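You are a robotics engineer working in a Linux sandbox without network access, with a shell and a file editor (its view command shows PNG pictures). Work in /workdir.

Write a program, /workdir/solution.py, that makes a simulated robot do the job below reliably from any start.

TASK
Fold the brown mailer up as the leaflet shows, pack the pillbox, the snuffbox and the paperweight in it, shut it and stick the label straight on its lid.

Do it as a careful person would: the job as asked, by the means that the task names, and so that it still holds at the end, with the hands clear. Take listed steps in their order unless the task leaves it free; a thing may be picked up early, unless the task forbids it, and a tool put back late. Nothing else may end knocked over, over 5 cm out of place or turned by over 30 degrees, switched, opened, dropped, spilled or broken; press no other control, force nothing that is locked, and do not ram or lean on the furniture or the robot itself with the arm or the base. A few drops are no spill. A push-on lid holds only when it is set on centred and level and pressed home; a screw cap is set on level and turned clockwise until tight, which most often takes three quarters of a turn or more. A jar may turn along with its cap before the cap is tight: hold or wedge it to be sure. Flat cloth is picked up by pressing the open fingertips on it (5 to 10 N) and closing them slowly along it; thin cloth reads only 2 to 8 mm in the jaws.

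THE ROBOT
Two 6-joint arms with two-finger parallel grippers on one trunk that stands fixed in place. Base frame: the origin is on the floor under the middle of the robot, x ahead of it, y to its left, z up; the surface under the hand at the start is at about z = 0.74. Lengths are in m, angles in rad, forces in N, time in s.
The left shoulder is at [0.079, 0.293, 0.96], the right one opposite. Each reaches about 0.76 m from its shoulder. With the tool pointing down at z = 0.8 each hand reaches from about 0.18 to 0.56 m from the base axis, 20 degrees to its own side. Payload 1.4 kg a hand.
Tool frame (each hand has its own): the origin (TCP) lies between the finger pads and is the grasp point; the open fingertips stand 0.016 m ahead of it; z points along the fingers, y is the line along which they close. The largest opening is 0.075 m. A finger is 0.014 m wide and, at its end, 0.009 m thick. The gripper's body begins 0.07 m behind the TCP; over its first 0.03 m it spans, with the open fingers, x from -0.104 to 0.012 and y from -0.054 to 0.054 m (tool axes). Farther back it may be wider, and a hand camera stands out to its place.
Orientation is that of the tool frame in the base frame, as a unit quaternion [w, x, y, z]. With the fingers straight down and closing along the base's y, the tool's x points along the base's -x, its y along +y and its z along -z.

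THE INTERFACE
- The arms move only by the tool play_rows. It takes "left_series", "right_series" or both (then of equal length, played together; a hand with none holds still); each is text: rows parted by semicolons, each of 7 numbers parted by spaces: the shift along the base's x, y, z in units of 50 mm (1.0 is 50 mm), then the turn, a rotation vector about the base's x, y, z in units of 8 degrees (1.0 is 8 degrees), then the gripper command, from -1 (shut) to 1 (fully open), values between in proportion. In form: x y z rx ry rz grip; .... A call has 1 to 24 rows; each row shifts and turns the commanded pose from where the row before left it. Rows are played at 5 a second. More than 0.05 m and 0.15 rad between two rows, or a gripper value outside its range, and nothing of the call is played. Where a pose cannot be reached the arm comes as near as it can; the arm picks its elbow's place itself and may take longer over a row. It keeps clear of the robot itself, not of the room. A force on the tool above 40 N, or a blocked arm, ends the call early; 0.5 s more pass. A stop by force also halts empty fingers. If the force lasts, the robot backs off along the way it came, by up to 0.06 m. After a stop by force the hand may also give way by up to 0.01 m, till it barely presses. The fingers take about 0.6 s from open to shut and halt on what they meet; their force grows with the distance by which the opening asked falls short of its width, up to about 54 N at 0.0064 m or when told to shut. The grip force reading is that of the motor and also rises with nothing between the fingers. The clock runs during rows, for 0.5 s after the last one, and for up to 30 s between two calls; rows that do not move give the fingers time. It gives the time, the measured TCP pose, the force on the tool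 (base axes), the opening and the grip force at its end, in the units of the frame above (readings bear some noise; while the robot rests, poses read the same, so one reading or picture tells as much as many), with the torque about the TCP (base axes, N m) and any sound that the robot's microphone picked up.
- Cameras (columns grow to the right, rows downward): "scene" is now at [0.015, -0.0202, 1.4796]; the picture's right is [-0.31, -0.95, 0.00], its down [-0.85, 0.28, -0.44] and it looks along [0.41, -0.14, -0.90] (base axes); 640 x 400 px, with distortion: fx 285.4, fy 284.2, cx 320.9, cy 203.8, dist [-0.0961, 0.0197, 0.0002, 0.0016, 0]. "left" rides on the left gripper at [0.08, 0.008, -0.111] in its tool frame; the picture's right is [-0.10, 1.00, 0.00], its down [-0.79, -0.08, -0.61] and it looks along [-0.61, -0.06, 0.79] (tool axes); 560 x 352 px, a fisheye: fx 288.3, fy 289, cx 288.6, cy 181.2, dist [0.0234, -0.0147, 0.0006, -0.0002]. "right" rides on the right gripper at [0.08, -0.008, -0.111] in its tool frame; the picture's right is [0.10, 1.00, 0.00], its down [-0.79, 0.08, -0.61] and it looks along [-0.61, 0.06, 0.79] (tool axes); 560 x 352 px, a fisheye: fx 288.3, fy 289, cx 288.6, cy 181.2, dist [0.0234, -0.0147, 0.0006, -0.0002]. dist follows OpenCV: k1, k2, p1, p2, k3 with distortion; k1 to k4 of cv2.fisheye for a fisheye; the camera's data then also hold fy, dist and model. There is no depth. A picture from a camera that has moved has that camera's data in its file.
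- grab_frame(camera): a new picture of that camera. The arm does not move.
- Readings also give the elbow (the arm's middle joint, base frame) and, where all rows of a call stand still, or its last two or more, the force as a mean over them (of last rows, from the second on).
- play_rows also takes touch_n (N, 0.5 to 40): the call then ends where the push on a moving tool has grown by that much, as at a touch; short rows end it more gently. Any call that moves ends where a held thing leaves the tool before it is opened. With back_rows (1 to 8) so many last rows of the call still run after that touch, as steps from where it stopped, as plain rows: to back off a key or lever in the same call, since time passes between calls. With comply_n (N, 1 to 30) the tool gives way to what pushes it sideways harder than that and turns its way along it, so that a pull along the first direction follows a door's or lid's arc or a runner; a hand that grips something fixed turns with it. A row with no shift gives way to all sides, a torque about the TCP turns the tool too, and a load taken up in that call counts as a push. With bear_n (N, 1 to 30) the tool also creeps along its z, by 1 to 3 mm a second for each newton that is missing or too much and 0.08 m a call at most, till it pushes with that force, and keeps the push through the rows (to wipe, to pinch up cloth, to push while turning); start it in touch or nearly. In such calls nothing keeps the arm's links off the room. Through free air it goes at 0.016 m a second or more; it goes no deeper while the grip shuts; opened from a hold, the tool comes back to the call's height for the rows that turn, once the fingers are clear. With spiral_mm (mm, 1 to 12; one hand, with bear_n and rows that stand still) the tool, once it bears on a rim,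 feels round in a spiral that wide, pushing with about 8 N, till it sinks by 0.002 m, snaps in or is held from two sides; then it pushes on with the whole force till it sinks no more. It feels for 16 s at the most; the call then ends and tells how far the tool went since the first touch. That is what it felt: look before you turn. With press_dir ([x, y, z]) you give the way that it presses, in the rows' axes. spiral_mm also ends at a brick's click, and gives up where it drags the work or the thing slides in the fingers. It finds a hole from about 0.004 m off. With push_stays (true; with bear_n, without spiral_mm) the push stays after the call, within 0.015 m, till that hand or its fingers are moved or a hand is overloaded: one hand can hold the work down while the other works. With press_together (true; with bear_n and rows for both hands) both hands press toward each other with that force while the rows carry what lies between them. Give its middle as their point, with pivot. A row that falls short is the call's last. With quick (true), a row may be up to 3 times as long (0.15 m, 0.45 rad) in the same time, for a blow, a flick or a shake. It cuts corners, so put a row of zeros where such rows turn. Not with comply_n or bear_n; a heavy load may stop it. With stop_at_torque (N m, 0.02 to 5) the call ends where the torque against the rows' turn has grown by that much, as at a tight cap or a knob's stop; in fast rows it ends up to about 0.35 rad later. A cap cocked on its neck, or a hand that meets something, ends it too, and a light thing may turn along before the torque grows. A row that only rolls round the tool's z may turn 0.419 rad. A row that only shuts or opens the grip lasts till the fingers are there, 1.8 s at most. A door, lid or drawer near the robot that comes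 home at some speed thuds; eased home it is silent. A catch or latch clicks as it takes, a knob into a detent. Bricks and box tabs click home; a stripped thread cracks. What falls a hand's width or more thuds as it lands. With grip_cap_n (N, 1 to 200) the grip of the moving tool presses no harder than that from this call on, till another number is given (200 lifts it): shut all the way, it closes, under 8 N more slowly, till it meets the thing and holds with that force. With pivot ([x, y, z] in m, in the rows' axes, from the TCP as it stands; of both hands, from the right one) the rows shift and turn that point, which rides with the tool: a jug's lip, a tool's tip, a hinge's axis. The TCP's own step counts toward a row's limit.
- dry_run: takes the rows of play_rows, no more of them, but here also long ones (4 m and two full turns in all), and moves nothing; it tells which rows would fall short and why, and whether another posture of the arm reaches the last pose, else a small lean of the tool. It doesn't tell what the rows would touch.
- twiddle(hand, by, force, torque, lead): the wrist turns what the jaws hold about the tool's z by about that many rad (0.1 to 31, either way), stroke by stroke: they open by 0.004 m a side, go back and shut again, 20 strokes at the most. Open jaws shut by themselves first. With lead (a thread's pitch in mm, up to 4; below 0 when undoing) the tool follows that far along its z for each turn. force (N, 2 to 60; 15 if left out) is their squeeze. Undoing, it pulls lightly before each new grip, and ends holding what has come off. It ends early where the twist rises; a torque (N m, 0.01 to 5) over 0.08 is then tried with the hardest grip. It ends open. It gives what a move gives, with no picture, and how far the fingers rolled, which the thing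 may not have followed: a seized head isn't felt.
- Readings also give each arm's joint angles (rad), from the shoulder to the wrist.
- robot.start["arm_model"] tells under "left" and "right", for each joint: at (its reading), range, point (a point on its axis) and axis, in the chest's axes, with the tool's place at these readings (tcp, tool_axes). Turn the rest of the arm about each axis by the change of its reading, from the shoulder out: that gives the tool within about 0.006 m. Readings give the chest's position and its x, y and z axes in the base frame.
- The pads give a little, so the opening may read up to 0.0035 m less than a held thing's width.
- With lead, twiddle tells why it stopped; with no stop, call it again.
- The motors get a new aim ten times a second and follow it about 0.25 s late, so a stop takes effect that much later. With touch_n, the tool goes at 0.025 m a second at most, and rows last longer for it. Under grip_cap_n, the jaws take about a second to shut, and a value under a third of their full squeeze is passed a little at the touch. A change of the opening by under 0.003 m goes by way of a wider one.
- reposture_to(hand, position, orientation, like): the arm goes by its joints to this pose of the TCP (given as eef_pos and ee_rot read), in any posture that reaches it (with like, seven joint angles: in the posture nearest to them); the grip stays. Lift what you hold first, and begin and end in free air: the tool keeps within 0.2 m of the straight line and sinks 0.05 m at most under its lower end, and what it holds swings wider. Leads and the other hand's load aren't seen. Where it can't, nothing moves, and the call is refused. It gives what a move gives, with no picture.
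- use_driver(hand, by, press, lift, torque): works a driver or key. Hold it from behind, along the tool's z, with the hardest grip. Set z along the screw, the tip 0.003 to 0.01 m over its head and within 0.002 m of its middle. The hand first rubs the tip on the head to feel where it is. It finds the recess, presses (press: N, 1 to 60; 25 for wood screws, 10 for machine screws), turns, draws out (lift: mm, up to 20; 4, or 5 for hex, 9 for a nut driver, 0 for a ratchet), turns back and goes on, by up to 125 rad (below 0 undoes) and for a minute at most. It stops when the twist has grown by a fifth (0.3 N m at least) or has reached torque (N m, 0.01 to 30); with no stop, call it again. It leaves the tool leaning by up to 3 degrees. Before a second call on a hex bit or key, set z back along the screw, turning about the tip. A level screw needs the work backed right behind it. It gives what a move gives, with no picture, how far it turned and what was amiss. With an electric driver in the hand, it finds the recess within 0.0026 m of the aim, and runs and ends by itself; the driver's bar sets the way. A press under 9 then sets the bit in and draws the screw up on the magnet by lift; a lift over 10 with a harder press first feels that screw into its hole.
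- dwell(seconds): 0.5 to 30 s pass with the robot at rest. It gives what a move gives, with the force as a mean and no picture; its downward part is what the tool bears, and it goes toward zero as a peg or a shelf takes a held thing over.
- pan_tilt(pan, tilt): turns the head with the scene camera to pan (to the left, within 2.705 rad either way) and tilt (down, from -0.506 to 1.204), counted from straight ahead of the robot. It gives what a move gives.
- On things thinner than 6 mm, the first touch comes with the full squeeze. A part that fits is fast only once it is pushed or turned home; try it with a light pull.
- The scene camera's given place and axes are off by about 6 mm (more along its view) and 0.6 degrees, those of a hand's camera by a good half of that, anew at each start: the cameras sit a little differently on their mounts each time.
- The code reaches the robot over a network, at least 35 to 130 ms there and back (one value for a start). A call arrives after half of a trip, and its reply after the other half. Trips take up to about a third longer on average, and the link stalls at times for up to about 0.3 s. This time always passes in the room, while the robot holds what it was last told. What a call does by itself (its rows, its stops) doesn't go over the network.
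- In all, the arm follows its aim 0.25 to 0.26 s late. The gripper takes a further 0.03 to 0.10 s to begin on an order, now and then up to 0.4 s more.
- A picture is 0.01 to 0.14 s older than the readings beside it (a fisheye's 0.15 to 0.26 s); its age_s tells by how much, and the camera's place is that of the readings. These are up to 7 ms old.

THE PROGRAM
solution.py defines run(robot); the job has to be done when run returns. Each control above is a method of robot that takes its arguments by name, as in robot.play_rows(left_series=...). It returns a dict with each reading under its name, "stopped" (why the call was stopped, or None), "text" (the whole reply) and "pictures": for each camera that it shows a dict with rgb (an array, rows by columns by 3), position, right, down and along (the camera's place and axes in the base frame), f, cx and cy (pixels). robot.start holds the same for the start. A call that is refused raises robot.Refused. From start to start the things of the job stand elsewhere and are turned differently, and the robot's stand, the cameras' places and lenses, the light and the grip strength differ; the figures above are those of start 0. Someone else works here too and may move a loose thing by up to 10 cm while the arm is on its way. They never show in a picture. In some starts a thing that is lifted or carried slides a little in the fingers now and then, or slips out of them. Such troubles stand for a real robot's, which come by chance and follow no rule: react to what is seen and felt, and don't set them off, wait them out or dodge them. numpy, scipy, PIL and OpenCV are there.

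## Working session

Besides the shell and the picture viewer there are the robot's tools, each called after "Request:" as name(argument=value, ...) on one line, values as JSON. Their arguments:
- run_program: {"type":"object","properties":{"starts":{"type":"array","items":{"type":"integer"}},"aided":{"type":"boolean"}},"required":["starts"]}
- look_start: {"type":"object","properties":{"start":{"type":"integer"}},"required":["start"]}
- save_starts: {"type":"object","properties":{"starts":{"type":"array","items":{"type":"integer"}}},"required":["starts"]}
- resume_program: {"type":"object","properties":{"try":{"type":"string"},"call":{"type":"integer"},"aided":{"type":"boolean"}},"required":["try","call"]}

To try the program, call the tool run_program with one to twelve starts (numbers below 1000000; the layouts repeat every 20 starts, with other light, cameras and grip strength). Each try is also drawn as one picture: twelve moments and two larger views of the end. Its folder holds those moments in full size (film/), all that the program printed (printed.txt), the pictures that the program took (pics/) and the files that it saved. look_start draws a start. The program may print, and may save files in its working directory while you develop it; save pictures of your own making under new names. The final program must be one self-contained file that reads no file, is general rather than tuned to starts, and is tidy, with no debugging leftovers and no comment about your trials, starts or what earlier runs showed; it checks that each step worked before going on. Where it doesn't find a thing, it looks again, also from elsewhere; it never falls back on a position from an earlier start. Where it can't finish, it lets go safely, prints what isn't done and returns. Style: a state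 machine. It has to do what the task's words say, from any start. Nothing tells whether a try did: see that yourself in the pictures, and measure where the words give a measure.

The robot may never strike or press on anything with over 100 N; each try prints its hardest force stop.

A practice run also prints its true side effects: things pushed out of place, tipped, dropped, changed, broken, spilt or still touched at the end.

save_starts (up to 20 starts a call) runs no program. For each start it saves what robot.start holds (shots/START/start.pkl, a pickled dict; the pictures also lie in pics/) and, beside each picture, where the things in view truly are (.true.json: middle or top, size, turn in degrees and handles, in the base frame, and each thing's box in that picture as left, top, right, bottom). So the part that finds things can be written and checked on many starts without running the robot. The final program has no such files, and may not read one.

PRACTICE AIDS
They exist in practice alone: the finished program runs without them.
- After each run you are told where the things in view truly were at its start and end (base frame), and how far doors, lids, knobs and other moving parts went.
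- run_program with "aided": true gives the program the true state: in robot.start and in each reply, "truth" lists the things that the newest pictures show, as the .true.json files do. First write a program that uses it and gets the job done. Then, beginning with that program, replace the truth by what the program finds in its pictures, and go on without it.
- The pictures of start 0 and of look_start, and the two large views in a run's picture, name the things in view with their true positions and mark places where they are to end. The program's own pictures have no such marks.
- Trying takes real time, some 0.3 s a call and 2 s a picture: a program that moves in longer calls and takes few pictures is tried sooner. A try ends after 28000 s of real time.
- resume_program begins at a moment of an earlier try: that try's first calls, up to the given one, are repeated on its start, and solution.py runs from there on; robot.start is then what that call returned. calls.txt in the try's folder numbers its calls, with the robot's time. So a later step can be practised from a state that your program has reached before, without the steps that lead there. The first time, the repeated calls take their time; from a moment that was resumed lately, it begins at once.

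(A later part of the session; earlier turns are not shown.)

Request:
run_program(starts=[1007,1019,182,186,189,190,194,196,197,198,181,185], aided=true)

```text
start 1007: the program ran to its end; ended at 1123 s after 547 calls; force stops 1, the hardest at 40 N; side effects: none; picture: runs/101_start1007/film.png
truly, at the start (base frame, m): brown mailer middle [0.3, -0.03, 0.741], turned -94.0 degrees; pillbox middle [0.383, 0.213, 0.751], turned -12.0 degrees; brown mailer inside top [0.304, -0.03, 0.743], turned -94.0 degrees; snuffbox middle [0.431, 0.354, 0.751], turned -105.0 degrees; paperweight middle [0.268, 0.238, 0.751], turned 43.0 degrees; label middle [0.389, -0.351, 0.815], turned -97.0 degrees; brown mailer left inner wall middle [0.313, 0.157, 0.741], turned to -0.0 degrees (shut 90.0, open 0.0); brown mailer right outer wall middle [0.29, -0.155, 0.741], turned to -0.0 degrees (shut 90.0, open 0.0); brown mailer right back ear middle [0.368, -0.152, 0.741], turned to 0.0 degrees (shut 90.0, open 0.0); brown mailer back wall middle [0.379, -0.035, 0.741], turned to -0.0 degrees (shut 90.0, open 0.0); brown mailer right wall top middle [0.288, -0.186, 0.741], turned to -0.0 degrees (shut 90.0, open 0.0); brown mailer left wall top middle [0.311, 0.127, 0.741], turned to -0.0 degrees (shut 90.0, open 0.0); brown mailer right front ear middle [0.214, -0.141, 0.741], turned to -0.0 degrees (shut 90.0, open 0.0); brown mailer right inner wall middle [0.286, -0.216, 0.741], turned to 0.0 degrees (shut 90.0, open 0.0); brown mailer left outer wall middle [0.309, 0.096, 0.741], turned to -0.0 degrees (shut 90.0, open 0.0); brown mailer front wall middle [0.221, -0.024, 0.741], turned to 0.0 degrees (shut 90.0, open 0.0)
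truly, at the end (base frame, m): label middle [0.444, -0.028, 0.796], turned -59.0 degrees; label feeder middle [0.434, -0.356, 0.777], turned -97.0 degrees; brown mailer left wall top middle [0.383, 0.074, 0.797], turned to 81.5 degrees (shut 90.0, open 0.0); brown mailer left outer wall middle [0.381, 0.077, 0.769], turned to 89.5 degrees (shut 90.0, open 0.0); brown mailer left inner wall middle [0.384, 0.071, 0.771], turned to 97.7 degrees (shut 90.0, open 0.0); brown mailer left lid wing middle [0.387, 0.068, 0.774], turned to 88.9 degrees (shut 90.0, open 0.0); brown mailer right wall top middle [0.477, -0.091, 0.797], turned to 83.7 degrees (shut 90.0, open 0.0); brown mailer right outer wall middle [0.479, -0.094, 0.769], turned to 89.5 degrees (shut 90.0, open 0.0); brown mailer right inner wall middle [0.475, -0.088, 0.771], turned to 95.5 degrees (shut 90.0, open 0.0)
truly, parts that move: brown mailer left inner wall turns from 90 (shut) to 0 (open) degrees: -0 at the start, -0 to 111.9 on the way, 97.7 at the end; brown mailer right outer wall turns from 90 (shut) to 0 (open) degrees: -0 at the start, -0.1 to 90.6 on the way, 89.5 at the end; brown mailer right back ear turns from 90 (shut) to 0 (open) degrees: 0 at the start, -48.2 to 147.9 on the way, 89.4 at the end; brown mailer back wall turns from 90 (shut) to 0 (open) degrees: -0 at the start, -0 to 152.5 on the way, 91.4 at the end; brown mailer right wall top turns from 90 (shut) to 0 (open) degrees: -0 at the start, -0.5 to 99.1 on the way, 83.7 at the end; brown mailer left wall top turns from 90 (shut) to 0 (open) degrees: -0 at the start, -0.9 to 99 on the way, 81.5 at the end; brown mailer right front ear turns from 90 (shut) to 0 (open) degrees: -0 at the start, -21.7 to 154.5 on the way,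 89.4 at the end; brown mailer right inner wall turns from 90 (shut) to 0 (open) degrees: 0 at the start, -0.4 to 112.6 on the way, 95.5 at the end
end t=1122 cpu=91 F=89 B=91 lid=91 tuck=88 Lw=89 Rw=89 | (429.8 -8.5 29.8)

start 1019: the program ran to its end; ended at 1049 s after 522 calls; force stops 0; side effects: none; picture: runs/101_start1019/film.png
truly, at the start (base frame, m): brown mailer middle [0.318, -0.082, 0.741], turned -81.0 degrees; pillbox middle [0.286, 0.268, 0.751], turned -89.0 degrees; brown mailer inside top [0.322, -0.081, 0.743], turned -81.0 degrees; snuffbox middle [0.509, 0.176, 0.751], turned -7.0 degrees; paperweight middle [0.353, 0.28, 0.751], turned 43.0 degrees; label middle [0.326, -0.406, 0.815], turned -80.0 degrees; brown mailer front wall middle [0.24, -0.094, 0.741], turned to 0.0 degrees (shut 90.0, open 0.0); brown mailer right outer wall middle [0.337, -0.206, 0.741], turned to -0.0 degrees (shut 90.0, open 0.0); brown mailer back wall middle [0.396, -0.07, 0.741], turned to -0.0 degrees (shut 90.0, open 0.0); brown mailer right front ear middle [0.259, -0.21, 0.741], turned to -0.0 degrees (shut 90.0, open 0.0); brown mailer right back ear middle [0.413, -0.186, 0.741], turned to 0.0 degrees (shut 90.0, open 0.0); brown mailer right wall top middle [0.342, -0.237, 0.741], turned to -0.0 degrees (shut 90.0, open 0.0); brown mailer right inner wall middle [0.347, -0.267, 0.741], turned to 0.0 degrees (shut 90.0, open 0.0); brown mailer left inner wall middle [0.289, 0.103, 0.741], turned to -0.0 degrees (shut 90.0, open 0.0); brown mailer left wall top middle [0.294, 0.073, 0.741], turned to -0.0 degrees (shut 90.0, open 0.0); brown mailer left outer wall middle [0.299, 0.043, 0.741], turned to -0.0 degrees (shut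 90.0, open 0.0)
truly, at the end (base frame, m): label middle [0.437, -0.025, 0.796], turned -62.0 degrees; label feeder middle [0.371, -0.398, 0.777], turned -80.0 degrees; brown mailer left wall top middle [0.37, 0.078, 0.797], turned to 85.4 degrees (shut 90.0, open 0.0); brown mailer left outer wall middle [0.368, 0.081, 0.769], turned to 89.5 degrees (shut 90.0, open 0.0); brown mailer left inner wall middle [0.372, 0.075, 0.77], turned to 93.8 degrees (shut 90.0, open 0.0); brown mailer left lid wing middle [0.374, 0.072, 0.774], turned to 88.9 degrees (shut 90.0, open 0.0); brown mailer right wall top middle [0.467, -0.086, 0.797], turned to 83.4 degrees (shut 90.0, open 0.0); brown mailer right outer wall middle [0.468, -0.088, 0.769], turned to 89.5 degrees (shut 90.0, open 0.0); brown mailer right inner wall middle [0.465, -0.082, 0.771], turned to 95.8 degrees (shut 90.0, open 0.0)
truly, parts that move: brown mailer front wall turns from 90 (shut) to 0 (open) degrees: 0 at the start, 0 to 148.4 on the way, 88.9 at the end; brown mailer right outer wall turns from 90 (shut) to 0 (open) degrees: -0 at the start, -0 to 90.6 on the way, 89.5 at the end; brown mailer back wall turns from 90 (shut) to 0 (open) degrees: -0 at the start, -0 to 153 on the way, 91.4 at the end; brown mailer right front ear turns from 90 (shut) to 0 (open) degrees: -0 at the start, -27.8 to 152.4 on the way, 89.4 at the end; brown mailer right back ear turns from 90 (shut) to 0 (open) degrees: 0 at the start, -50.8 to 153.4 on the way, 89.4 at the end; brown mailer right wall top turns from 90 (shut) to 0 (open) degrees: -0 at the start, -0.4 to 99.2 on the way, 83.4 at the end; brown mailer right inner wall turns from 90 (shut) to 0 (open) degrees: 0 at the start, 0 to 107.5 on the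 way, 95.8 at the end; brown mailer left inner wall turns from 90 (shut) to 0 (open) degrees: -0 at the start, -0 to 103.4 on the way, 93.8 at the end
end t=1049 cpu=93 F=89 B=91 lid=91 tuck=88 Lw=89 Rw=89 | (418.3 -3.7 30.6)

start 182: the program ran to its end; ended at 1037 s after 525 calls; force stops 1, the hardest at 40 N; side effects: none; picture: runs/101_start182/film.png
truly, at the start (base frame, m): brown mailer middle [0.262, -0.159, 0.741], turned -86.0 degrees; pillbox middle [0.466, 0.242, 0.751], turned 96.0 degrees; brown mailer inside top [0.266, -0.158, 0.743], turned -86.0 degrees; snuffbox middle [0.224, 0.207, 0.751], turned 72.0 degrees; paperweight middle [0.438, 0.104, 0.751], turned -84.0 degrees; label middle [0.438, -0.447, 0.815], turned -83.0 degrees; brown mailer back wall middle [0.341, -0.154, 0.741], turned to -0.0 degrees (shut 90.0, open 0.0); brown mailer lid middle [0.419, -0.149, 0.741], turned to -0.0 degrees (shut 90.0, open 0.0); brown mailer right back ear middle [0.347, -0.271, 0.741], turned to 0.0 degrees (shut 90.0, open 0.0); brown mailer left inner wall middle [0.25, 0.028, 0.741], turned to -0.0 degrees (shut 90.0, open 0.0); brown mailer right lid wing middle [0.426, -0.255, 0.741], turned to 0.0 degrees (shut 90.0, open 0.0); brown mailer left wall top middle [0.252, -0.002, 0.741], turned to -0.0 degrees (shut 90.0, open 0.0); brown mailer right outer wall middle [0.271, -0.284, 0.741], turned to -0.0 degrees (shut 90.0, open 0.0); brown mailer left back ear middle [0.332, -0.037, 0.741], turned to 0.0 degrees (shut 90.0, open 0.0); brown mailer tuck flap middle [0.492, -0.144, 0.741], turned to -0.0 degrees (shut 90.0, open 0.0); brown mailer left outer wall middle [0.254, -0.033, 0.741], turned to -0.0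 degrees (shut 90.0, open 0.0)
truly, at the end (base frame, m): label middle [0.43, -0.02, 0.796], turned -60.0 degrees; label feeder middle [0.483, -0.442, 0.777], turned -83.0 degrees; brown mailer left wall top middle [0.371, 0.085, 0.797], turned to 85.1 degrees (shut 90.0, open 0.0); brown mailer left outer wall middle [0.369, 0.088, 0.769], turned to 89.5 degrees (shut 90.0, open 0.0); brown mailer left inner wall middle [0.372, 0.082, 0.77], turned to 94.1 degrees (shut 90.0, open 0.0); brown mailer left lid wing middle [0.375, 0.079, 0.774], turned to 88.9 degrees (shut 90.0, open 0.0); brown mailer right wall top middle [0.464, -0.081, 0.797], turned to 84.8 degrees (shut 90.0, open 0.0); brown mailer right outer wall middle [0.465, -0.084, 0.769], turned to 89.5 degrees (shut 90.0, open 0.0); brown mailer right inner wall middle [0.462, -0.078, 0.77], turned to 94.5 degrees (shut 90.0, open 0.0); brown mailer right lid wing middle [0.46, -0.074, 0.774], turned to 88.9 degrees (shut 90.0, open 0.0)
truly, parts that move: brown mailer back wall turns from 90 (shut) to 0 (open) degrees: -0 at the start, -0 to 152.7 on the way, 91.4 at the end; brown mailer lid turns from 90 (shut) to 0 (open) degrees: -0 at the start, -1.9 to 91.9 on the way, 91.2 at the end; brown mailer right back ear turns from 90 (shut) to 0 (open) degrees: 0 at the start, -50.7 to 147.7 on the way, 89.4 at the end; brown mailer left inner wall turns from 90 (shut) to 0 (open) degrees: -0 at the start, -0 to 111.8 on the way, 94.1 at the end; brown mailer right lid wing turns from 90 (shut) to 0 (open) degrees: 0 at the start, -0.4 to 141.7 on the way, 88.9 at the end; brown mailer left wall top turns from 90 (shut) to 0 (open) degrees: -0 at the start, -0.8 to 99.5 on the way, 85.1 at the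 end; brown mailer right outer wall turns from 90 (shut) to 0 (open) degrees: -0 at the start, -0 to 90.6 on the way, 89.5 at the end; brown mailer left back ear turns from 90 (shut) to 0 (open) degrees: 0 at the start, -51.7 to 147.1 on the way, 89.4 at the end
FORCED lid bend
end t=1036 cpu=94 F=89 B=91 lid=91 tuck=88 Lw=89 Rw=89 | (417.2 2.0 29.3)

start 186: the program ran to its end; ended at 1069 s after 539 calls; force stops 0; side effects: none; picture: runs/101_start186/film.png
truly, at the start (base frame, m): brown mailer middle [0.295, -0.026, 0.741], turned -86.0 degrees; pillbox middle [0.462, 0.172, 0.751], turned 75.0 degrees; brown mailer inside top [0.299, -0.026, 0.743], turned -86.0 degrees; snuffbox middle [0.511, 0.357, 0.751], turned -85.0 degrees; paperweight middle [0.416, 0.352, 0.751], turned -119.0 degrees; label middle [0.375, -0.325, 0.815], turned -112.0 degrees; brown mailer right outer wall middle [0.304, -0.152, 0.741], turned to -0.0 degrees (shut 90.0, open 0.0); brown mailer right back ear middle [0.381, -0.138, 0.741], turned to 0.0 degrees (shut 90.0, open 0.0); brown mailer right wall top middle [0.306, -0.183, 0.741], turned to -0.0 degrees (shut 90.0, open 0.0); brown mailer back wall middle [0.374, -0.021, 0.741], turned to -0.0 degrees (shut 90.0, open 0.0); brown mailer right front ear middle [0.226, -0.148, 0.741], turned to -0.0 degrees (shut 90.0, open 0.0); brown mailer right inner wall middle [0.308, -0.212, 0.741], turned to 0.0 degrees (shut 90.0, open 0.0); brown mailer front wall middle [0.217, -0.031, 0.741], turned to 0.0 degrees (shut 90.0, open 0.0); brown mailer right lid wing middle [0.459, -0.122, 0.741], turned to 0.0 degrees (shut 90.0, open 0.0); brown mailer lid middle [0.452, -0.016, 0.741], turned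 to -0.0 degrees (shut 90.0, open 0.0); brown mailer left outer wall middle [0.287, 0.1, 0.741], turned to -0.0 degrees (shut 90.0, open 0.0)
truly, at the end (base frame, m): label middle [0.433, -0.026, 0.796], turned -62.0 degrees; label feeder middle [0.417, -0.342, 0.777], turned -112.0 degrees; brown mailer left wall top middle [0.372, 0.081, 0.797], turned to 86.2 degrees (shut 90.0, open 0.0); brown mailer left outer wall middle [0.37, 0.084, 0.769], turned to 89.5 degrees (shut 90.0, open 0.0); brown mailer left inner wall middle [0.374, 0.077, 0.77], turned to 93.0 degrees (shut 90.0, open 0.0); brown mailer left lid wing middle [0.376, 0.074, 0.774], turned to 88.9 degrees (shut 90.0, open 0.0); brown mailer right wall top middle [0.466, -0.085, 0.797], turned to 83.6 degrees (shut 90.0, open 0.0); brown mailer right outer wall middle [0.467, -0.088, 0.769], turned to 89.5 degrees (shut 90.0, open 0.0); brown mailer right inner wall middle [0.464, -0.082, 0.771], turned to 95.6 degrees (shut 90.0, open 0.0); brown mailer right lid wing middle [0.462, -0.078, 0.774], turned to 88.9 degrees (shut 90.0, open 0.0)
truly, parts that move: brown mailer right outer wall turns from 90 (shut) to 0 (open) degrees: -0 at the start, -0 to 90.7 on the way, 89.5 at the end; brown mailer right back ear turns from 90 (shut) to 0 (open) degrees: 0 at the start, -49.5 to 150.9 on the way, 89.5 at the end; brown mailer right wall top turns from 90 (shut) to 0 (open) degrees: -0 at the start, -0.5 to 98.9 on the way, 83.6 at the end; brown mailer back wall turns from 90 (shut) to 0 (open) degrees: -0 at the start, -0 to 143.1 on the way, 91.4 at the end; brown mailer right front ear turns from 90 (shut) to 0 (open) degrees: -0 at the start, -24.2 to 145.2 on the way, 89.4 at the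 end; brown mailer right inner wall turns from 90 (shut) to 0 (open) degrees: 0 at the start, 0 to 114.6 on the way, 95.6 at the end; brown mailer front wall turns from 90 (shut) to 0 (open) degrees: 0 at the start, 0 to 146.9 on the way, 89 at the end; brown mailer right lid wing turns from 90 (shut) to 0 (open) degrees: 0 at the start, -0.4 to 145 on the way, 88.9 at the end
FORCED lid bend
end t=1069 cpu=93 F=89 B=91 lid=91 tuck=88 Lw=89 Rw=89 | (418.8 -2.2 29.5)

start 189: the program ran to its end; ended at 1047 s after 527 calls; force stops 1, the hardest at 40 N; side effects: none; picture: runs/101_start189/film.png
truly, at the start (base frame, m): brown mailer middle [0.344, 0.06, 0.741], turned -75.0 degrees; pillbox middle [0.632, 0.274, 0.751], turned 78.0 degrees; brown mailer inside top [0.348, 0.061, 0.743], turned -75.0 degrees; snuffbox middle [0.359, 0.376, 0.751], turned 16.0 degrees; paperweight middle [0.433, 0.281, 0.751], turned -127.0 degrees; label middle [0.403, -0.24, 0.815], turned -123.0 degrees; brown mailer right front ear middle [0.299, -0.073, 0.741], turned to -0.0 degrees (shut 90.0, open 0.0); brown mailer front wall middle [0.268, 0.04, 0.741], turned to 0.0 degrees (shut 90.0, open 0.0); brown mailer right outer wall middle [0.376, -0.062, 0.741], turned to -0.0 degrees (shut 90.0, open 0.0); brown mailer right wall top middle [0.384, -0.092, 0.741], turned to -0.0 degrees (shut 90.0, open 0.0); brown mailer right inner wall middle [0.392, -0.121, 0.741], turned to 0.0 degrees (shut 90.0, open 0.0); brown mailer right back ear middle [0.449, -0.034, 0.741], turned to 0.0 degrees (shut 90.0, open 0.0); brown mailer left inner wall middle [0.296, 0.241, 0.741], turned to -0.0 degrees (shut 90.0, open 0.0); brown mailer left front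 ear middle [0.239, 0.154, 0.741], turned to -0.0 degrees (shut 90.0, open 0.0); brown mailer back wall middle [0.421, 0.08, 0.741], turned to -0.0 degrees (shut 90.0, open 0.0); brown mailer left wall top middle [0.304, 0.212, 0.741], turned to -0.0 degrees (shut 90.0, open 0.0)
truly, at the end (base frame, m): label middle [0.423, -0.026, 0.796], turned -60.0 degrees; label feeder middle [0.442, -0.264, 0.777], turned -123.0 degrees; brown mailer left wall top middle [0.363, 0.079, 0.797], turned to 81.2 degrees (shut 90.0, open 0.0); brown mailer left outer wall middle [0.362, 0.082, 0.769], turned to 89.6 degrees (shut 90.0, open 0.0); brown mailer left inner wall middle [0.365, 0.076, 0.771], turned to 98.0 degrees (shut 90.0, open 0.0); brown mailer left lid wing middle [0.368, 0.072, 0.774], turned to 88.9 degrees (shut 90.0, open 0.0); brown mailer right wall top middle [0.458, -0.086, 0.797], turned to 80.8 degrees (shut 90.0, open 0.0); brown mailer right outer wall middle [0.46, -0.089, 0.769], turned to 89.6 degrees (shut 90.0, open 0.0); brown mailer right inner wall middle [0.457, -0.083, 0.771], turned to 98.3 degrees (shut 90.0, open 0.0)
truly, parts that move: brown mailer right front ear turns from 90 (shut) to 0 (open) degrees: -0 at the start, -23.9 to 148.4 on the way, 89.4 at the end; brown mailer front wall turns from 90 (shut) to 0 (open) degrees: 0 at the start, 0 to 146.8 on the way, 88.9 at the end; brown mailer right outer wall turns from 90 (shut) to 0 (open) degrees: -0 at the start, -0 to 90.5 on the way, 89.6 at the end; brown mailer right wall top turns from 90 (shut) to 0 (open) degrees: -0 at the start, -0.5 to 99.1 on the way, 80.8 at the end; brown mailer right inner wall turns from 90 (shut) to 0 (open) degrees: 0 at the start, 0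 to 111 on the way, 98.3 at the end; brown mailer right back ear turns from 90 (shut) to 0 (open) degrees: 0 at the start, -36.9 to 153.2 on the way, 89.5 at the end; brown mailer left inner wall turns from 90 (shut) to 0 (open) degrees: -0 at the start, -0 to 108.8 on the way, 98 at the end; brown mailer left front ear turns from 90 (shut) to 0 (open) degrees: -0 at the start, -23.9 to 160.2 on the way, 89.4 at the end
FORCED flat tuck
end t=1046 cpu=94 F=89 B=91 lid=91 tuck=88 Lw=89 Rw=89 | (410.8 -3.5 29.9)

start 190: the program ran to its end; ended at 1156 s after 579 calls; force stops 0; side effects: none; picture: runs/101_start190/film.png
truly, at the start (base frame, m): brown mailer middle [0.324, -0.1, 0.741], turned -68.0 degrees; pillbox middle [0.289, 0.154, 0.751], turned 179.0 degrees; brown mailer inside top [0.327, -0.099, 0.743], turned -68.0 degrees; snuffbox middle [0.391, 0.14, 0.751], turned 11.0 degrees; paperweight middle [0.469, 0.112, 0.751], turned 85.0 degrees; label middle [0.309, -0.46, 0.815], turned -80.0 degrees; brown mailer right outer wall middle [0.37, -0.217, 0.741], turned to -0.0 degrees (shut 90.0, open 0.0); brown mailer right front ear middle [0.295, -0.238, 0.741], turned to -0.0 degrees (shut 90.0, open 0.0); brown mailer right wall top middle [0.382, -0.246, 0.741], turned to -0.0 degrees (shut 90.0, open 0.0); brown mailer right inner wall middle [0.393, -0.274, 0.741], turned to 0.0 degrees (shut 90.0, open 0.0); brown mailer right back ear middle [0.439, -0.18, 0.741], turned to 0.0 degrees (shut 90.0, open 0.0); brown mailer front wall middle [0.251, -0.129, 0.741], turned to 0.0 degrees (shut 90.0, open 0.0); brown mailer back wall middle [0.397, -0.071, 0.741], turned to -0.0 degrees (shut 90.0, open 0.0); brown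 mailer right lid wing middle [0.509, -0.141, 0.741], turned to 0.0 degrees (shut 90.0, open 0.0); brown mailer lid middle [0.469, -0.042, 0.741], turned to -0.0 degrees (shut 90.0, open 0.0); label feeder middle [0.353, -0.452, 0.777], turned -80.0 degrees
truly, at the end (base frame, m): brown mailer middle [0.496, 0.018, 0.741], turned -50.0 degrees; pillbox middle [0.555, -0.011, 0.754], turned -76.0 degrees; brown mailer inside top [0.499, 0.021, 0.743], turned -50.0 degrees; snuffbox middle [0.512, 0.035, 0.754], turned 130.0 degrees; paperweight middle [0.477, 0.086, 0.754], turned 155.0 degrees; label middle [0.309, -0.46, 0.815], turned -80.0 degrees; brown mailer tuck flap middle [0.472, -0.001, 0.882], turned to -44.2 degrees (shut 90.0, open 0.0); brown mailer left lid wing middle [0.439, 0.085, 0.812], turned to 87.7 degrees (shut 90.0, open 0.0); brown mailer left wall top middle [0.435, 0.091, 0.797], turned to 87.1 degrees (shut 90.0, open 0.0); brown mailer right lid wing middle [0.551, -0.05, 0.812], turned to 87.7 degrees (shut 90.0, open 0.0); brown mailer left outer wall middle [0.432, 0.094, 0.769], turned to 89.5 degrees (shut 90.0, open 0.0); brown mailer left inner wall middle [0.437, 0.088, 0.77], turned to 92.1 degrees (shut 90.0, open 0.0); brown mailer right wall top middle [0.557, -0.055, 0.797], turned to 81.8 degrees (shut 90.0, open 0.0); brown mailer lid middle [0.505, 0.026, 0.827], turned to 51.8 degrees (shut 90.0, open 0.0); brown mailer right front ear middle [0.532, -0.076, 0.77], turned to 89.4 degrees (shut 90.0, open 0.0); brown mailer front wall middle [0.453, -0.017, 0.769], turned to 82.9 degrees (shut 90.0, open 0.0)
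truly, parts that move: brown mailer right outer wall turns from 90 (shut) to 0 (open) degrees: -0 at the start, -0 to 90.5 on the way, 89.5 at the end; brown mailer right front ear turns from 90 (shut) to 0 (open) degrees: -0 at the start, -26.6 to 147 on the way, 89.4 at the end; brown mailer right wall top turns from 90 (shut) to 0 (open) degrees: -0 at the start, -0.5 to 99.3 on the way, 81.8 at the end; brown mailer right inner wall turns from 90 (shut) to 0 (open) degrees: 0 at the start, 0 to 110.2 on the way, 97.4 at the end; brown mailer right back ear turns from 90 (shut) to 0 (open) degrees: 0 at the start, -41.1 to 154 on the way, 89.4 at the end; brown mailer front wall turns from 90 (shut) to 0 (open) degrees: 0 at the start, 0 to 147.7 on the way, 82.9 at the end; brown mailer back wall turns from 90 (shut) to 0 (open) degrees: -0 at the start, -0 to 150.4 on the way, 90.1 at the end; brown mailer right lid wing turns from 90 (shut) to 0 (open) degrees: 0 at the start, -0.6 to 143.8 on the way, 87.7 at the end
FORCED flat tuck
FAILURE fold_tuck could not fold the tuck
end t=1156 cpu=112 F=83 B=90 lid=52 tuck=-44 Lw=88 Rw=88 | (495.7 18.1 39.9)

start 194: the program ran to its end; ended at 1030 s after 513 calls; force stops 0; side effects: none; picture: runs/101_start194/film.png
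truly, at the start (base frame, m): brown mailer middle [0.208, 0.09, 0.741], turned -90.0 degrees; pillbox middle [0.218, 0.499, 0.751], turned -69.0 degrees; brown mailer inside top [0.212, 0.09, 0.743], turned -90.0 degrees; snuffbox middle [0.355, 0.329, 0.751], turned 148.0 degrees; paperweight middle [0.376, 0.444, 0.751], turned 172.0 degrees; label middle [0.334, -0.255, 0.815], turned -115.0 degrees; brown mailer back wall middle [0.287, 0.09, 0.741], turned to -0.0 degrees (shut 90.0, open 0.0); brown mailer right back ear middle [0.285, -0.027, 0.741], turned to 0.0 degrees (shut 90.0, open 0.0); brown mailer right outer wall middle [0.208, -0.036, 0.741], turned to -0.0 degrees (shut 90.0, open 0.0); brown mailer lid middle [0.364, 0.09, 0.741], turned to -0.0 degrees (shut 90.0, open 0.0); brown mailer right lid wing middle [0.365, -0.017, 0.741], turned to 0.0 degrees (shut 90.0, open 0.0); brown mailer right wall top middle [0.208, -0.067, 0.741], turned to -0.0 degrees (shut 90.0, open 0.0); brown mailer right inner wall middle [0.208, -0.097, 0.741], turned to 0.0 degrees (shut 90.0, open 0.0); brown mailer left inner wall middle [0.208, 0.277, 0.741], turned to 0.0 degrees (shut 90.0, open 0.0); brown mailer left back ear middle [0.285, 0.207, 0.741], turned to 0.0 degrees (shut 90.0, open 0.0); brown mailer tuck flap middle [0.438, 0.09, 0.741], turned to -0.0 degrees (shut 90.0, open 0.0)
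truly, at the end (base frame, m): label middle [0.433, -0.042, 0.796], turned -63.0 degrees; label feeder middle [0.376, -0.275, 0.777], turned -115.0 degrees; brown mailer left wall top middle [0.376, 0.065, 0.797], turned to 82.2 degrees (shut 90.0, open 0.0); brown mailer left outer wall middle [0.374, 0.068, 0.769], turned to 89.5 degrees (shut 90.0, open 0.0); brown mailer left inner wall middle [0.378, 0.062, 0.771], turned to 97.0 degrees (shut 90.0, open 0.0); brown mailer left lid wing middle [0.38, 0.058, 0.774], turned to 88.9 degrees (shut 90.0, open 0.0); brown mailer right wall top middle [0.464, -0.104, 0.797], turned to 87.0 degrees (shut 90.0, open 0.0); brown mailer right outer wall middle [0.465, -0.107, 0.769], turned to 89.5 degrees (shut 90.0, open 0.0); brown mailer right inner wall middle [0.462, -0.101, 0.77], turned to 92.3 degrees (shut 90.0, open 0.0)
truly, parts that move: brown mailer back wall turns from 90 (shut) to 0 (open) degrees: -0 at the start, -0 to 148.4 on the way, 91.4 at the end; brown mailer right back ear turns from 90 (shut) to 0 (open) degrees: 0 at the start, -34.1 to 147.2 on the way, 89.4 at the end; brown mailer right outer wall turns from 90 (shut) to 0 (open) degrees: -0 at the start, -0.1 to 90.7 on the way, 89.5 at the end; brown mailer lid turns from 90 (shut) to 0 (open) degrees: -0 at the start, -1.4 to 91.6 on the way, 91.2 at the end; brown mailer right lid wing turns from 90 (shut) to 0 (open) degrees: 0 at the start, -0.5 to 144.2 on the way, 88.9 at the end; brown mailer right wall top turns from 90 (shut) to 0 (open) degrees: -0 at the start, -0.6 to 97.7 on the way, 87 at the end; brown mailer right inner wall turns from 90 (shut) to 0 (open) degrees: 0 at the start, 0 to 111 on the way, 92.3 at the end;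 brown mailer left inner wall turns from 90 (shut) to 0 (open) degrees: 0 at the start, 0 to 106.4 on the way, 97 at the end
end t=1030 cpu=94 F=89 B=91 lid=91 tuck=88 Lw=89 Rw=89 | (419.8 -19.5 27.4)

start 196: the program ran to its end; ended at 1012 s after 511 calls; force stops 1, the hardest at 40 N; side effects: none; picture: runs/101_start196/film.png
truly, at the start (base frame, m): brown mailer middle [0.369, -0.034, 0.741], turned -101.0 degrees; pillbox middle [0.295, 0.306, 0.751], turned -124.0 degrees; brown mailer inside top [0.373, -0.035, 0.743], turned -101.0 degrees; snuffbox middle [0.502, 0.289, 0.751], turned -43.0 degrees; paperweight middle [0.364, 0.264, 0.751], turned -109.0 degrees; label middle [0.346, -0.382, 0.815], turned -68.0 degrees; brown mailer right front ear middle [0.27, -0.134, 0.741], turned to -0.0 degrees (shut 90.0, open 0.0); brown mailer right outer wall middle [0.345, -0.157, 0.741], turned to -0.0 degrees (shut 90.0, open 0.0); brown mailer front wall middle [0.292, -0.018, 0.741], turned to 0.0 degrees (shut 90.0, open 0.0); brown mailer right wall top middle [0.339, -0.188, 0.741], turned to -0.0 degrees (shut 90.0, open 0.0); brown mailer left inner wall middle [0.406, 0.149, 0.741], turned to -0.0 degrees (shut 90.0, open 0.0); brown mailer left wall top middle [0.4, 0.12, 0.741], turned to -0.0 degrees (shut 90.0, open 0.0); brown mailer left front ear middle [0.316, 0.096, 0.741], turned to -0.0 degrees (shut 90.0, open 0.0); brown mailer right back ear middle [0.422, -0.164, 0.741], turned to 0.0 degrees (shut 90.0, open 0.0); brown mailer right inner wall middle [0.333, -0.217, 0.741], turned to 0.0 degrees (shut 90.0, open 0.0); brown mailer back wall middle [0.447, -0.049, 0.741], turned to -0.0 degrees (shut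 90.0, open 0.0)
truly, at the end (base frame, m): label middle [0.431, -0.025, 0.796], turned -61.0 degrees; label feeder middle [0.387, -0.366, 0.777], turned -68.0 degrees; brown mailer left wall top middle [0.37, 0.081, 0.797], turned to 88.6 degrees (shut 90.0, open 0.0); brown mailer left outer wall middle [0.368, 0.084, 0.769], turned to 89.5 degrees (shut 90.0, open 0.0); brown mailer left inner wall middle [0.372, 0.078, 0.77], turned to 90.6 degrees (shut 90.0, open 0.0); brown mailer left lid wing middle [0.374, 0.075, 0.774], turned to 88.9 degrees (shut 90.0, open 0.0); brown mailer right wall top middle [0.463, -0.085, 0.797], turned to 84.6 degrees (shut 90.0, open 0.0); brown mailer right outer wall middle [0.465, -0.088, 0.769], turned to 89.5 degrees (shut 90.0, open 0.0); brown mailer right inner wall middle [0.461, -0.081, 0.77], turned to 94.6 degrees (shut 90.0, open 0.0); brown mailer right lid wing middle [0.46, -0.078, 0.774], turned to 88.9 degrees (shut 90.0, open 0.0); brown mailer front wall middle [0.371, -0.027, 0.769], turned to 89.0 degrees (shut 90.0, open 0.0)
truly, parts that move: brown mailer right front ear turns from 90 (shut) to 0 (open) degrees: -0 at the start, -24.1 to 148.1 on the way, 89.4 at the end; brown mailer right outer wall turns from 90 (shut) to 0 (open) degrees: -0 at the start, -0 to 90.6 on the way, 89.5 at the end; brown mailer front wall turns from 90 (shut) to 0 (open) degrees: 0 at the start, 0 to 146.9 on the way, 89 at the end; brown mailer right wall top turns from 90 (shut) to 0 (open) degrees: -0 at the start, -0.5 to 99.2 on the way, 84.6 at the end; brown mailer left inner wall turns from 90 (shut) to 0 (open) degrees: -0 at the start, -0 to 102.1 on the way, 90.6 at the end; brown mailer left wall top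 turns from 90 (shut) to 0 (open) degrees: -0 at the start, -0.8 to 99 on the way, 88.6 at the end; brown mailer left front ear turns from 90 (shut) to 0 (open) degrees: -0 at the start, -24.1 to 156.4 on the way, 89.4 at the end; brown mailer right back ear turns from 90 (shut) to 0 (open) degrees: 0 at the start, -38 to 150.9 on the way, 89.4 at the end
end t=1012 cpu=93 F=89 B=91 lid=91 tuck=88 Lw=89 Rw=89 | (416.5 -1.8 29.3)

start 197: the program ran to its end; ended at 1040 s after 515 calls; force stops 0; side effects: none; picture: runs/101_start197/film.png
truly, at the start (base frame, m): brown mailer middle [0.27, -0.012, 0.741], turned -73.0 degrees; pillbox middle [0.213, 0.335, 0.751], turned -85.0 degrees; brown mailer inside top [0.274, -0.011, 0.743], turned -73.0 degrees; snuffbox middle [0.329, 0.216, 0.751], turned 19.0 degrees; paperweight middle [0.252, 0.232, 0.751], turned -21.0 degrees; label middle [0.463, -0.358, 0.815], turned -71.0 degrees; brown mailer left back ear middle [0.31, 0.123, 0.741], turned to 0.0 degrees (shut 90.0, open 0.0); brown mailer left lid wing middle [0.389, 0.135, 0.741], turned to 0.0 degrees (shut 90.0, open 0.0); brown mailer left inner wall middle [0.216, 0.167, 0.741], turned to -0.0 degrees (shut 90.0, open 0.0); brown mailer left wall top middle [0.225, 0.138, 0.741], turned to -0.0 degrees (shut 90.0, open 0.0); brown mailer front wall middle [0.194, -0.035, 0.741], turned to 0.0 degrees (shut 90.0, open 0.0); brown mailer right outer wall middle [0.306, -0.133, 0.741], turned to -0.0 degrees (shut 90.0, open 0.0); brown mailer left outer wall middle [0.234, 0.109, 0.741], turned to -0.0 degrees (shut 90.0, open 0.0); brown mailer right front ear middle [0.229, -0.147, 0.741], turned to -0.0 degrees (shut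 90.0, open 0.0); brown mailer back wall middle [0.346, 0.011, 0.741], turned to -0.0 degrees (shut 90.0, open 0.0); brown mailer right wall top middle [0.315, -0.162, 0.741], turned to -0.0 degrees (shut 90.0, open 0.0)
truly, at the end (base frame, m): label middle [0.429, -0.017, 0.796], turned -60.0 degrees; label feeder middle [0.506, -0.343, 0.777], turned -71.0 degrees; brown mailer left wall top middle [0.368, 0.086, 0.797], turned to 81.9 degrees (shut 90.0, open 0.0); brown mailer left outer wall middle [0.367, 0.089, 0.769], turned to 89.5 degrees (shut 90.0, open 0.0); brown mailer left inner wall middle [0.37, 0.083, 0.771], turned to 97.3 degrees (shut 90.0, open 0.0); brown mailer left lid wing middle [0.373, 0.08, 0.774], turned to 88.9 degrees (shut 90.0, open 0.0); brown mailer right wall top middle [0.464, -0.078, 0.797], turned to 83.2 degrees (shut 90.0, open 0.0); brown mailer right outer wall middle [0.466, -0.081, 0.769], turned to 89.5 degrees (shut 90.0, open 0.0); brown mailer right inner wall middle [0.462, -0.075, 0.771], turned to 96.0 degrees (shut 90.0, open 0.0); brown mailer front wall middle [0.371, -0.022, 0.769], turned to 88.9 degrees (shut 90.0, open 0.0)
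truly, parts that move: brown mailer left back ear turns from 90 (shut) to 0 (open) degrees: 0 at the start, -40.2 to 147.2 on the way, 89.4 at the end; brown mailer left lid wing turns from 90 (shut) to 0 (open) degrees: 0 at the start, 0 to 146.1 on the way, 88.9 at the end; brown mailer left inner wall turns from 90 (shut) to 0 (open) degrees: -0 at the start, -0 to 110.3 on the way, 97.3 at the end; brown mailer left wall top turns from 90 (shut) to 0 (open) degrees: -0 at the start, -0.8 to 99.1 on the way, 81.9 at the end; brown mailer front wall turns from 90 (shut) to 0 (open) degrees: 0 at the start, 0 to 146.5 on the way, 88.9 at the end; brown mailer right outer wall turns from 90 (shut) to 0 (open) degrees: -0 at the start, -0.1 to 90.7 on the way, 89.5 at the end; brown mailer left outer wall turns from 90 (shut) to 0 (open) degrees: -0 at the start, -0.1 to 90.5 on the way, 89.5 at the end; brown mailer right front ear turns from 90 (shut) to 0 (open) degrees: -0 at the start, -23.1 to 147.4 on the way, 89.4 at the end
end t=1040 cpu=96 F=89 B=91 lid=91 tuck=88 Lw=89 Rw=89 | (416.1 4.0 30.2)

start 198: the program ran to its end; ended at 1047 s after 513 calls; force stops 1, the hardest at 40 N; side effects: none; picture: runs/101_start198/film.png
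truly, at the start (base frame, m): brown mailer middle [0.366, 0.024, 0.741], turned -88.0 degrees; pillbox middle [0.281, 0.282, 0.751], turned 143.0 degrees; brown mailer inside top [0.37, 0.024, 0.743], turned -88.0 degrees; snuffbox middle [0.4, 0.284, 0.751], turned 130.0 degrees; paperweight middle [0.48, 0.285, 0.751], turned 120.0 degrees; label middle [0.505, -0.415, 0.815], turned -120.0 degrees; brown mailer right front ear middle [0.293, -0.097, 0.741], turned to -0.0 degrees (shut 90.0, open 0.0); brown mailer front wall middle [0.287, 0.02, 0.741], turned to 0.0 degrees (shut 90.0, open 0.0); brown mailer right outer wall middle [0.371, -0.102, 0.741], turned to -0.0 degrees (shut 90.0, open 0.0); brown mailer left inner wall middle [0.358, 0.21, 0.741], turned to -0.0 degrees (shut 90.0, open 0.0); brown mailer right wall top middle [0.373, -0.133, 0.741], turned to -0.0 degrees (shut 90.0, open 0.0); brown mailer left wall top middle [0.36, 0.18, 0.741], turned to -0.0 degrees (shut 90.0, open 0.0); brown mailer right inner wall middle [0.374, -0.163, 0.741], turned to 0.0 degrees (shut 90.0, open 0.0); brown mailer left outer wall middle [0.361, 0.15, 0.741], turned to -0.0 degrees (shut 90.0, open 0.0); brown mailer left front ear middle [0.284, 0.138, 0.741], turned to -0.0 degrees (shut 90.0, open 0.0); brown mailer right back ear middle [0.448, -0.09, 0.741], turned to 0.0 degrees (shut 90.0, open 0.0)
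truly, at the end (base frame, m): label middle [0.43, -0.02, 0.796], turned -59.0 degrees; label feeder middle [0.544, -0.438, 0.777], turned -120.0 degrees; brown mailer left wall top middle [0.372, 0.084, 0.797], turned to 81.6 degrees (shut 90.0, open 0.0); brown mailer left outer wall middle [0.37, 0.087, 0.769], turned to 89.5 degrees (shut 90.0, open 0.0); brown mailer left inner wall middle [0.374, 0.08, 0.771], turned to 97.6 degrees (shut 90.0, open 0.0); brown mailer left lid wing middle [0.376, 0.077, 0.774], turned to 88.9 degrees (shut 90.0, open 0.0); brown mailer right wall top middle [0.468, -0.081, 0.797], turned to 81.9 degrees (shut 90.0, open 0.0); brown mailer right outer wall middle [0.47, -0.083, 0.769], turned to 89.5 degrees (shut 90.0, open 0.0); brown mailer right inner wall middle [0.466, -0.077, 0.771], turned to 97.3 degrees (shut 90.0, open 0.0)
truly, parts that move: brown mailer right front ear turns from 90 (shut) to 0 (open) degrees: -0 at the start, -23.2 to 144.5 on the way, 89.4 at the end; brown mailer front wall turns from 90 (shut) to 0 (open) degrees: 0 at the start, 0 to 146.6 on the way, 88.9 at the end; brown mailer right outer wall turns from 90 (shut) to 0 (open) degrees: -0 at the start, -0 to 90.5 on the way, 89.5 at the end; brown mailer left inner wall turns from 90 (shut) to 0 (open) degrees: -0 at the start, -0 to 111.1 on the way, 97.6 at the end; brown mailer right wall top turns from 90 (shut) to 0 (open) degrees: -0 at the start, -0.5 to 98.1 on the way, 81.9 at the end; brown mailer left wall top turns from 90 (shut) to 0 (open) degrees: -0 at the start, -0.8 to 98 on the way, 81.6 at the end; brown mailer right inner wall turns from 90 (shut) to 0 (open) degrees: 0 at the start, 0 to 111.5 on the way, 97.3 at the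 end; brown mailer left outer wall turns from 90 (shut) to 0 (open) degrees: -0 at the start, -0.1 to 90.5 on the way, 89.5 at the end
end t=1046 cpu=90 F=89 B=91 lid=91 tuck=88 Lw=89 Rw=89 | (420.0 1.7 30.3)

start 181: the program ran to its end; ended at 400 s after 274 calls; force stops 0; side effects: none; picture: runs/101_start181/film.png
truly, at the start (base frame, m): brown mailer middle [0.332, 0.015, 0.741], turned -101.0 degrees; pillbox middle [0.419, 0.37, 0.751], turned -180.0 degrees; brown mailer inside top [0.336, 0.014, 0.743], turned -101.0 degrees; snuffbox middle [0.407, 0.28, 0.751], turned 41.0 degrees; paperweight middle [0.547, 0.294, 0.751], turned 164.0 degrees; label middle [0.478, -0.236, 0.815], turned -115.0 degrees; brown mailer right front ear middle [0.234, -0.086, 0.741], turned to -0.0 degrees (shut 90.0, open 0.0); brown mailer front wall middle [0.254, 0.03, 0.741], turned to 0.0 degrees (shut 90.0, open 0.0); brown mailer right outer wall middle [0.308, -0.109, 0.741], turned to -0.0 degrees (shut 90.0, open 0.0); brown mailer right wall top middle [0.303, -0.139, 0.741], turned to -0.0 degrees (shut 90.0, open 0.0); brown mailer right inner wall middle [0.297, -0.169, 0.741], turned to 0.0 degrees (shut 90.0, open 0.0); brown mailer right back ear middle [0.386, -0.115, 0.741], turned to 0.0 degrees (shut 90.0, open 0.0); brown mailer back wall middle [0.41, 0.0, 0.741], turned to -0.0 degrees (shut 90.0, open 0.0); brown mailer left front ear middle [0.277, 0.145, 0.741], turned to -0.0 degrees (shut 90.0, open 0.0); brown mailer left outer wall middle [0.355, 0.139, 0.741], turned to -0.0 degrees (shut 90.0, open 0.0); brown mailer left inner wall middle [0.366, 0.199, 0.741], turned to -0.0 degrees (shut 90.0, open 0.0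)
truly, at the end (base frame, m): brown mailer middle [0.275, 0.135, 0.742], turned -100.0 degrees; pillbox middle [0.469, 0.461, 0.751], turned 180.0 degrees; brown mailer inside top [0.279, 0.135, 0.743], turned -100.0 degrees; snuffbox middle [0.547, 0.463, 0.751], turned 75.0 degrees; paperweight middle [0.39, 0.463, 0.751], turned 163.0 degrees; label middle [0.478, -0.236, 0.815], turned -115.0 degrees; brown mailer right lid wing middle [0.354, 0.013, 0.804], turned to -1.3 degrees (shut 90.0, open 0.0); brown mailer tuck flap middle [0.363, 0.12, 0.877], turned to -0.0 degrees (shut 90.0, open 0.0); brown mailer left lid wing middle [0.391, 0.224, 0.804], turned to -1.1 degrees (shut 90.0, open 0.0); brown mailer right wall top middle [0.248, -0.019, 0.742], turned to -0.1 degrees (shut 90.0, open 0.0); brown mailer right inner wall middle [0.243, -0.049, 0.742], turned to 0.1 degrees (shut 90.0, open 0.0); brown mailer right outer wall middle [0.253, 0.011, 0.742], turned to 0.0 degrees (shut 90.0, open 0.0); brown mailer right back ear middle [0.331, 0.007, 0.747], turned to 0.2 degrees (shut 90.0, open 0.0); brown mailer left inner wall middle [0.307, 0.319, 0.741], turned to 0.3 degrees (shut 90.0, open 0.0); brown mailer left wall top middle [0.302, 0.29, 0.742], turned to -0.4 degrees (shut 90.0, open 0.0); brown mailer left outer wall middle [0.297, 0.259, 0.742], turned to 0.0 degrees (shut 90.0, open 0.0)
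truly, parts that move: brown mailer right front ear turns from 90 (shut) to 0 (open) degrees: -0 at the start, -0 to -0 on the way, 0 at the end; brown mailer front wall turns from 90 (shut) to 0 (open) degrees: 0 at the start, 0 to 0.3 on the way, 0.3 at the end; brown mailer right outer wall turns from 90 (shut) to 0 (open) degrees: -0 at the start, -0 to 0.1 on the way, 0 at the end; brown mailer right wall top turns from 90 (shut) to 0 (open) degrees: -0 at the start, -0.1 to -0 on the way, -0.1 at the end; brown mailer right inner wall turns from 90 (shut) to 0 (open) degrees: 0 at the start, 0 to 0.1 on the way, 0.1 at the end; brown mailer right back ear turns from 90 (shut) to 0 (open) degrees: 0 at the start, 0 to 0.2 on the way, 0.2 at the end; brown mailer back wall turns from 90 (shut) to 0 (open) degrees: -0 at the start, -0 to 48.1 on the way, 0 at the end; brown mailer left front ear turns from 90 (shut) to 0 (open) degrees: -0 at the start, -0 to 1.4 on the way, 1.3 at the end
FAILURE raise_back_wall could not slide the mailer into place
end t=399 cpu=57 lid=84 LFe=1 Lw=-1 Rw=-1 | (270.5 136.0 -9.8)

start 185: the program ran to its end; ended at 1036 s after 527 calls; force stops 1, the hardest at 40 N; side effects: none; picture: runs/101_start185/film.png
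truly, at the start (base frame, m): brown mailer middle [0.257, -0.151, 0.741], turned -115.0 degrees; pillbox middle [0.526, 0.141, 0.751], turned 35.0 degrees; brown mailer inside top [0.26, -0.153, 0.743], turned -115.0 degrees; snuffbox middle [0.26, 0.148, 0.751], turned 128.0 degrees; paperweight middle [0.482, 0.062, 0.751], turned 169.0 degrees; label middle [0.345, -0.448, 0.815], turned -75.0 degrees; brown mailer right lid wing middle [0.354, -0.314, 0.741], turned to 0.0 degrees (shut 90.0, open 0.0); label feeder middle [0.389, -0.436, 0.777], turned -75.0 degrees; brown mailer right back ear middle [0.278, -0.29, 0.741], turned to 0.0 degrees (shut 90.0, open 0.0); brown mailer lid middle [0.399, -0.217, 0.741], turned to -0.0 degrees (shut 90.0, open 0.0); brown mailer tuck flap middle [0.466, -0.248, 0.741], turned to -0.0 degrees (shut 90.0, open 0.0); brown mailer back wall middle [0.329, -0.184, 0.741], turned to -0.0 degrees (shut 90.0, open 0.0); brown mailer right outer wall middle [0.204, -0.265, 0.741], turned to -0.0 degrees (shut 90.0, open 0.0); brown mailer right wall top middle [0.191, -0.293, 0.741], turned to -0.0 degrees (shut 90.0, open 0.0); brown mailer right inner wall middle [0.178, -0.32, 0.741], turned to 0.0 degrees (shut 90.0, open 0.0); brown mailer left lid wing middle [0.444, -0.12, 0.741], turned to 0.0 degrees (shut 90.0, open 0.0)
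truly, at the end (base frame, m): label middle [0.434, -0.035, 0.796], turned -65.0 degrees; label feeder middle [0.389, -0.437, 0.777], turned -75.0 degrees; brown mailer left wall top middle [0.373, 0.072, 0.797], turned to 83.2 degrees (shut 90.0, open 0.0); brown mailer left outer wall middle [0.371, 0.075, 0.769], turned to 89.5 degrees (shut 90.0, open 0.0); brown mailer left inner wall middle [0.375, 0.069, 0.771], turned to 96.0 degrees (shut 90.0, open 0.0); brown mailer left lid wing middle [0.377, 0.066, 0.774], turned to 88.9 degrees (shut 90.0, open 0.0); brown mailer right wall top middle [0.468, -0.093, 0.797], turned to 82.0 degrees (shut 90.0, open 0.0); brown mailer right outer wall middle [0.469, -0.096, 0.769], turned to 89.5 degrees (shut 90.0, open 0.0); brown mailer right inner wall middle [0.466, -0.089, 0.771], turned to 97.1 degrees (shut 90.0, open 0.0); brown mailer right lid wing middle [0.464, -0.086, 0.774], turned to 88.9 degrees (shut 90.0, open 0.0)
truly, parts that move: brown mailer right lid wing turns from 90 (shut) to 0 (open) degrees: 0 at the start, -0.6 to 144.4 on the way, 88.9 at the end; brown mailer right back ear turns from 90 (shut) to 0 (open) degrees: 0 at the start, -43.6 to 147.6 on the way, 89.4 at the end; brown mailer lid turns from 90 (shut) to 0 (open) degrees: -0 at the start, -1.8 to 91.6 on the way, 91.2 at the end; brown mailer tuck flap turns from 90 (shut) to 0 (open) degrees: -0 at the start, -15.4 to 130.9 on the way, 88.3 at the end; brown mailer back wall turns from 90 (shut) to 0 (open) degrees: -0 at the start, -0 to 150.8 on the way, 91.4 at the end; brown mailer right outer wall turns from 90 (shut) to 0 (open) degrees: -0 at the start, -0.1 to 90.5 on the way, 89.5 at the end; brown mailer right wall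 top turns from 90 (shut) to 0 (open) degrees: -0 at the start, -0.5 to 99.2 on the way, 82 at the end; brown mailer right inner wall turns from 90 (shut) to 0 (open) degrees: 0 at the start, 0 to 109.3 on the way, 97.1 at the end
end t=1036 cpu=95 F=89 B=91 lid=91 tuck=88 Lw=89 Rw=89 | (420.3 -10.3 29.9)
```

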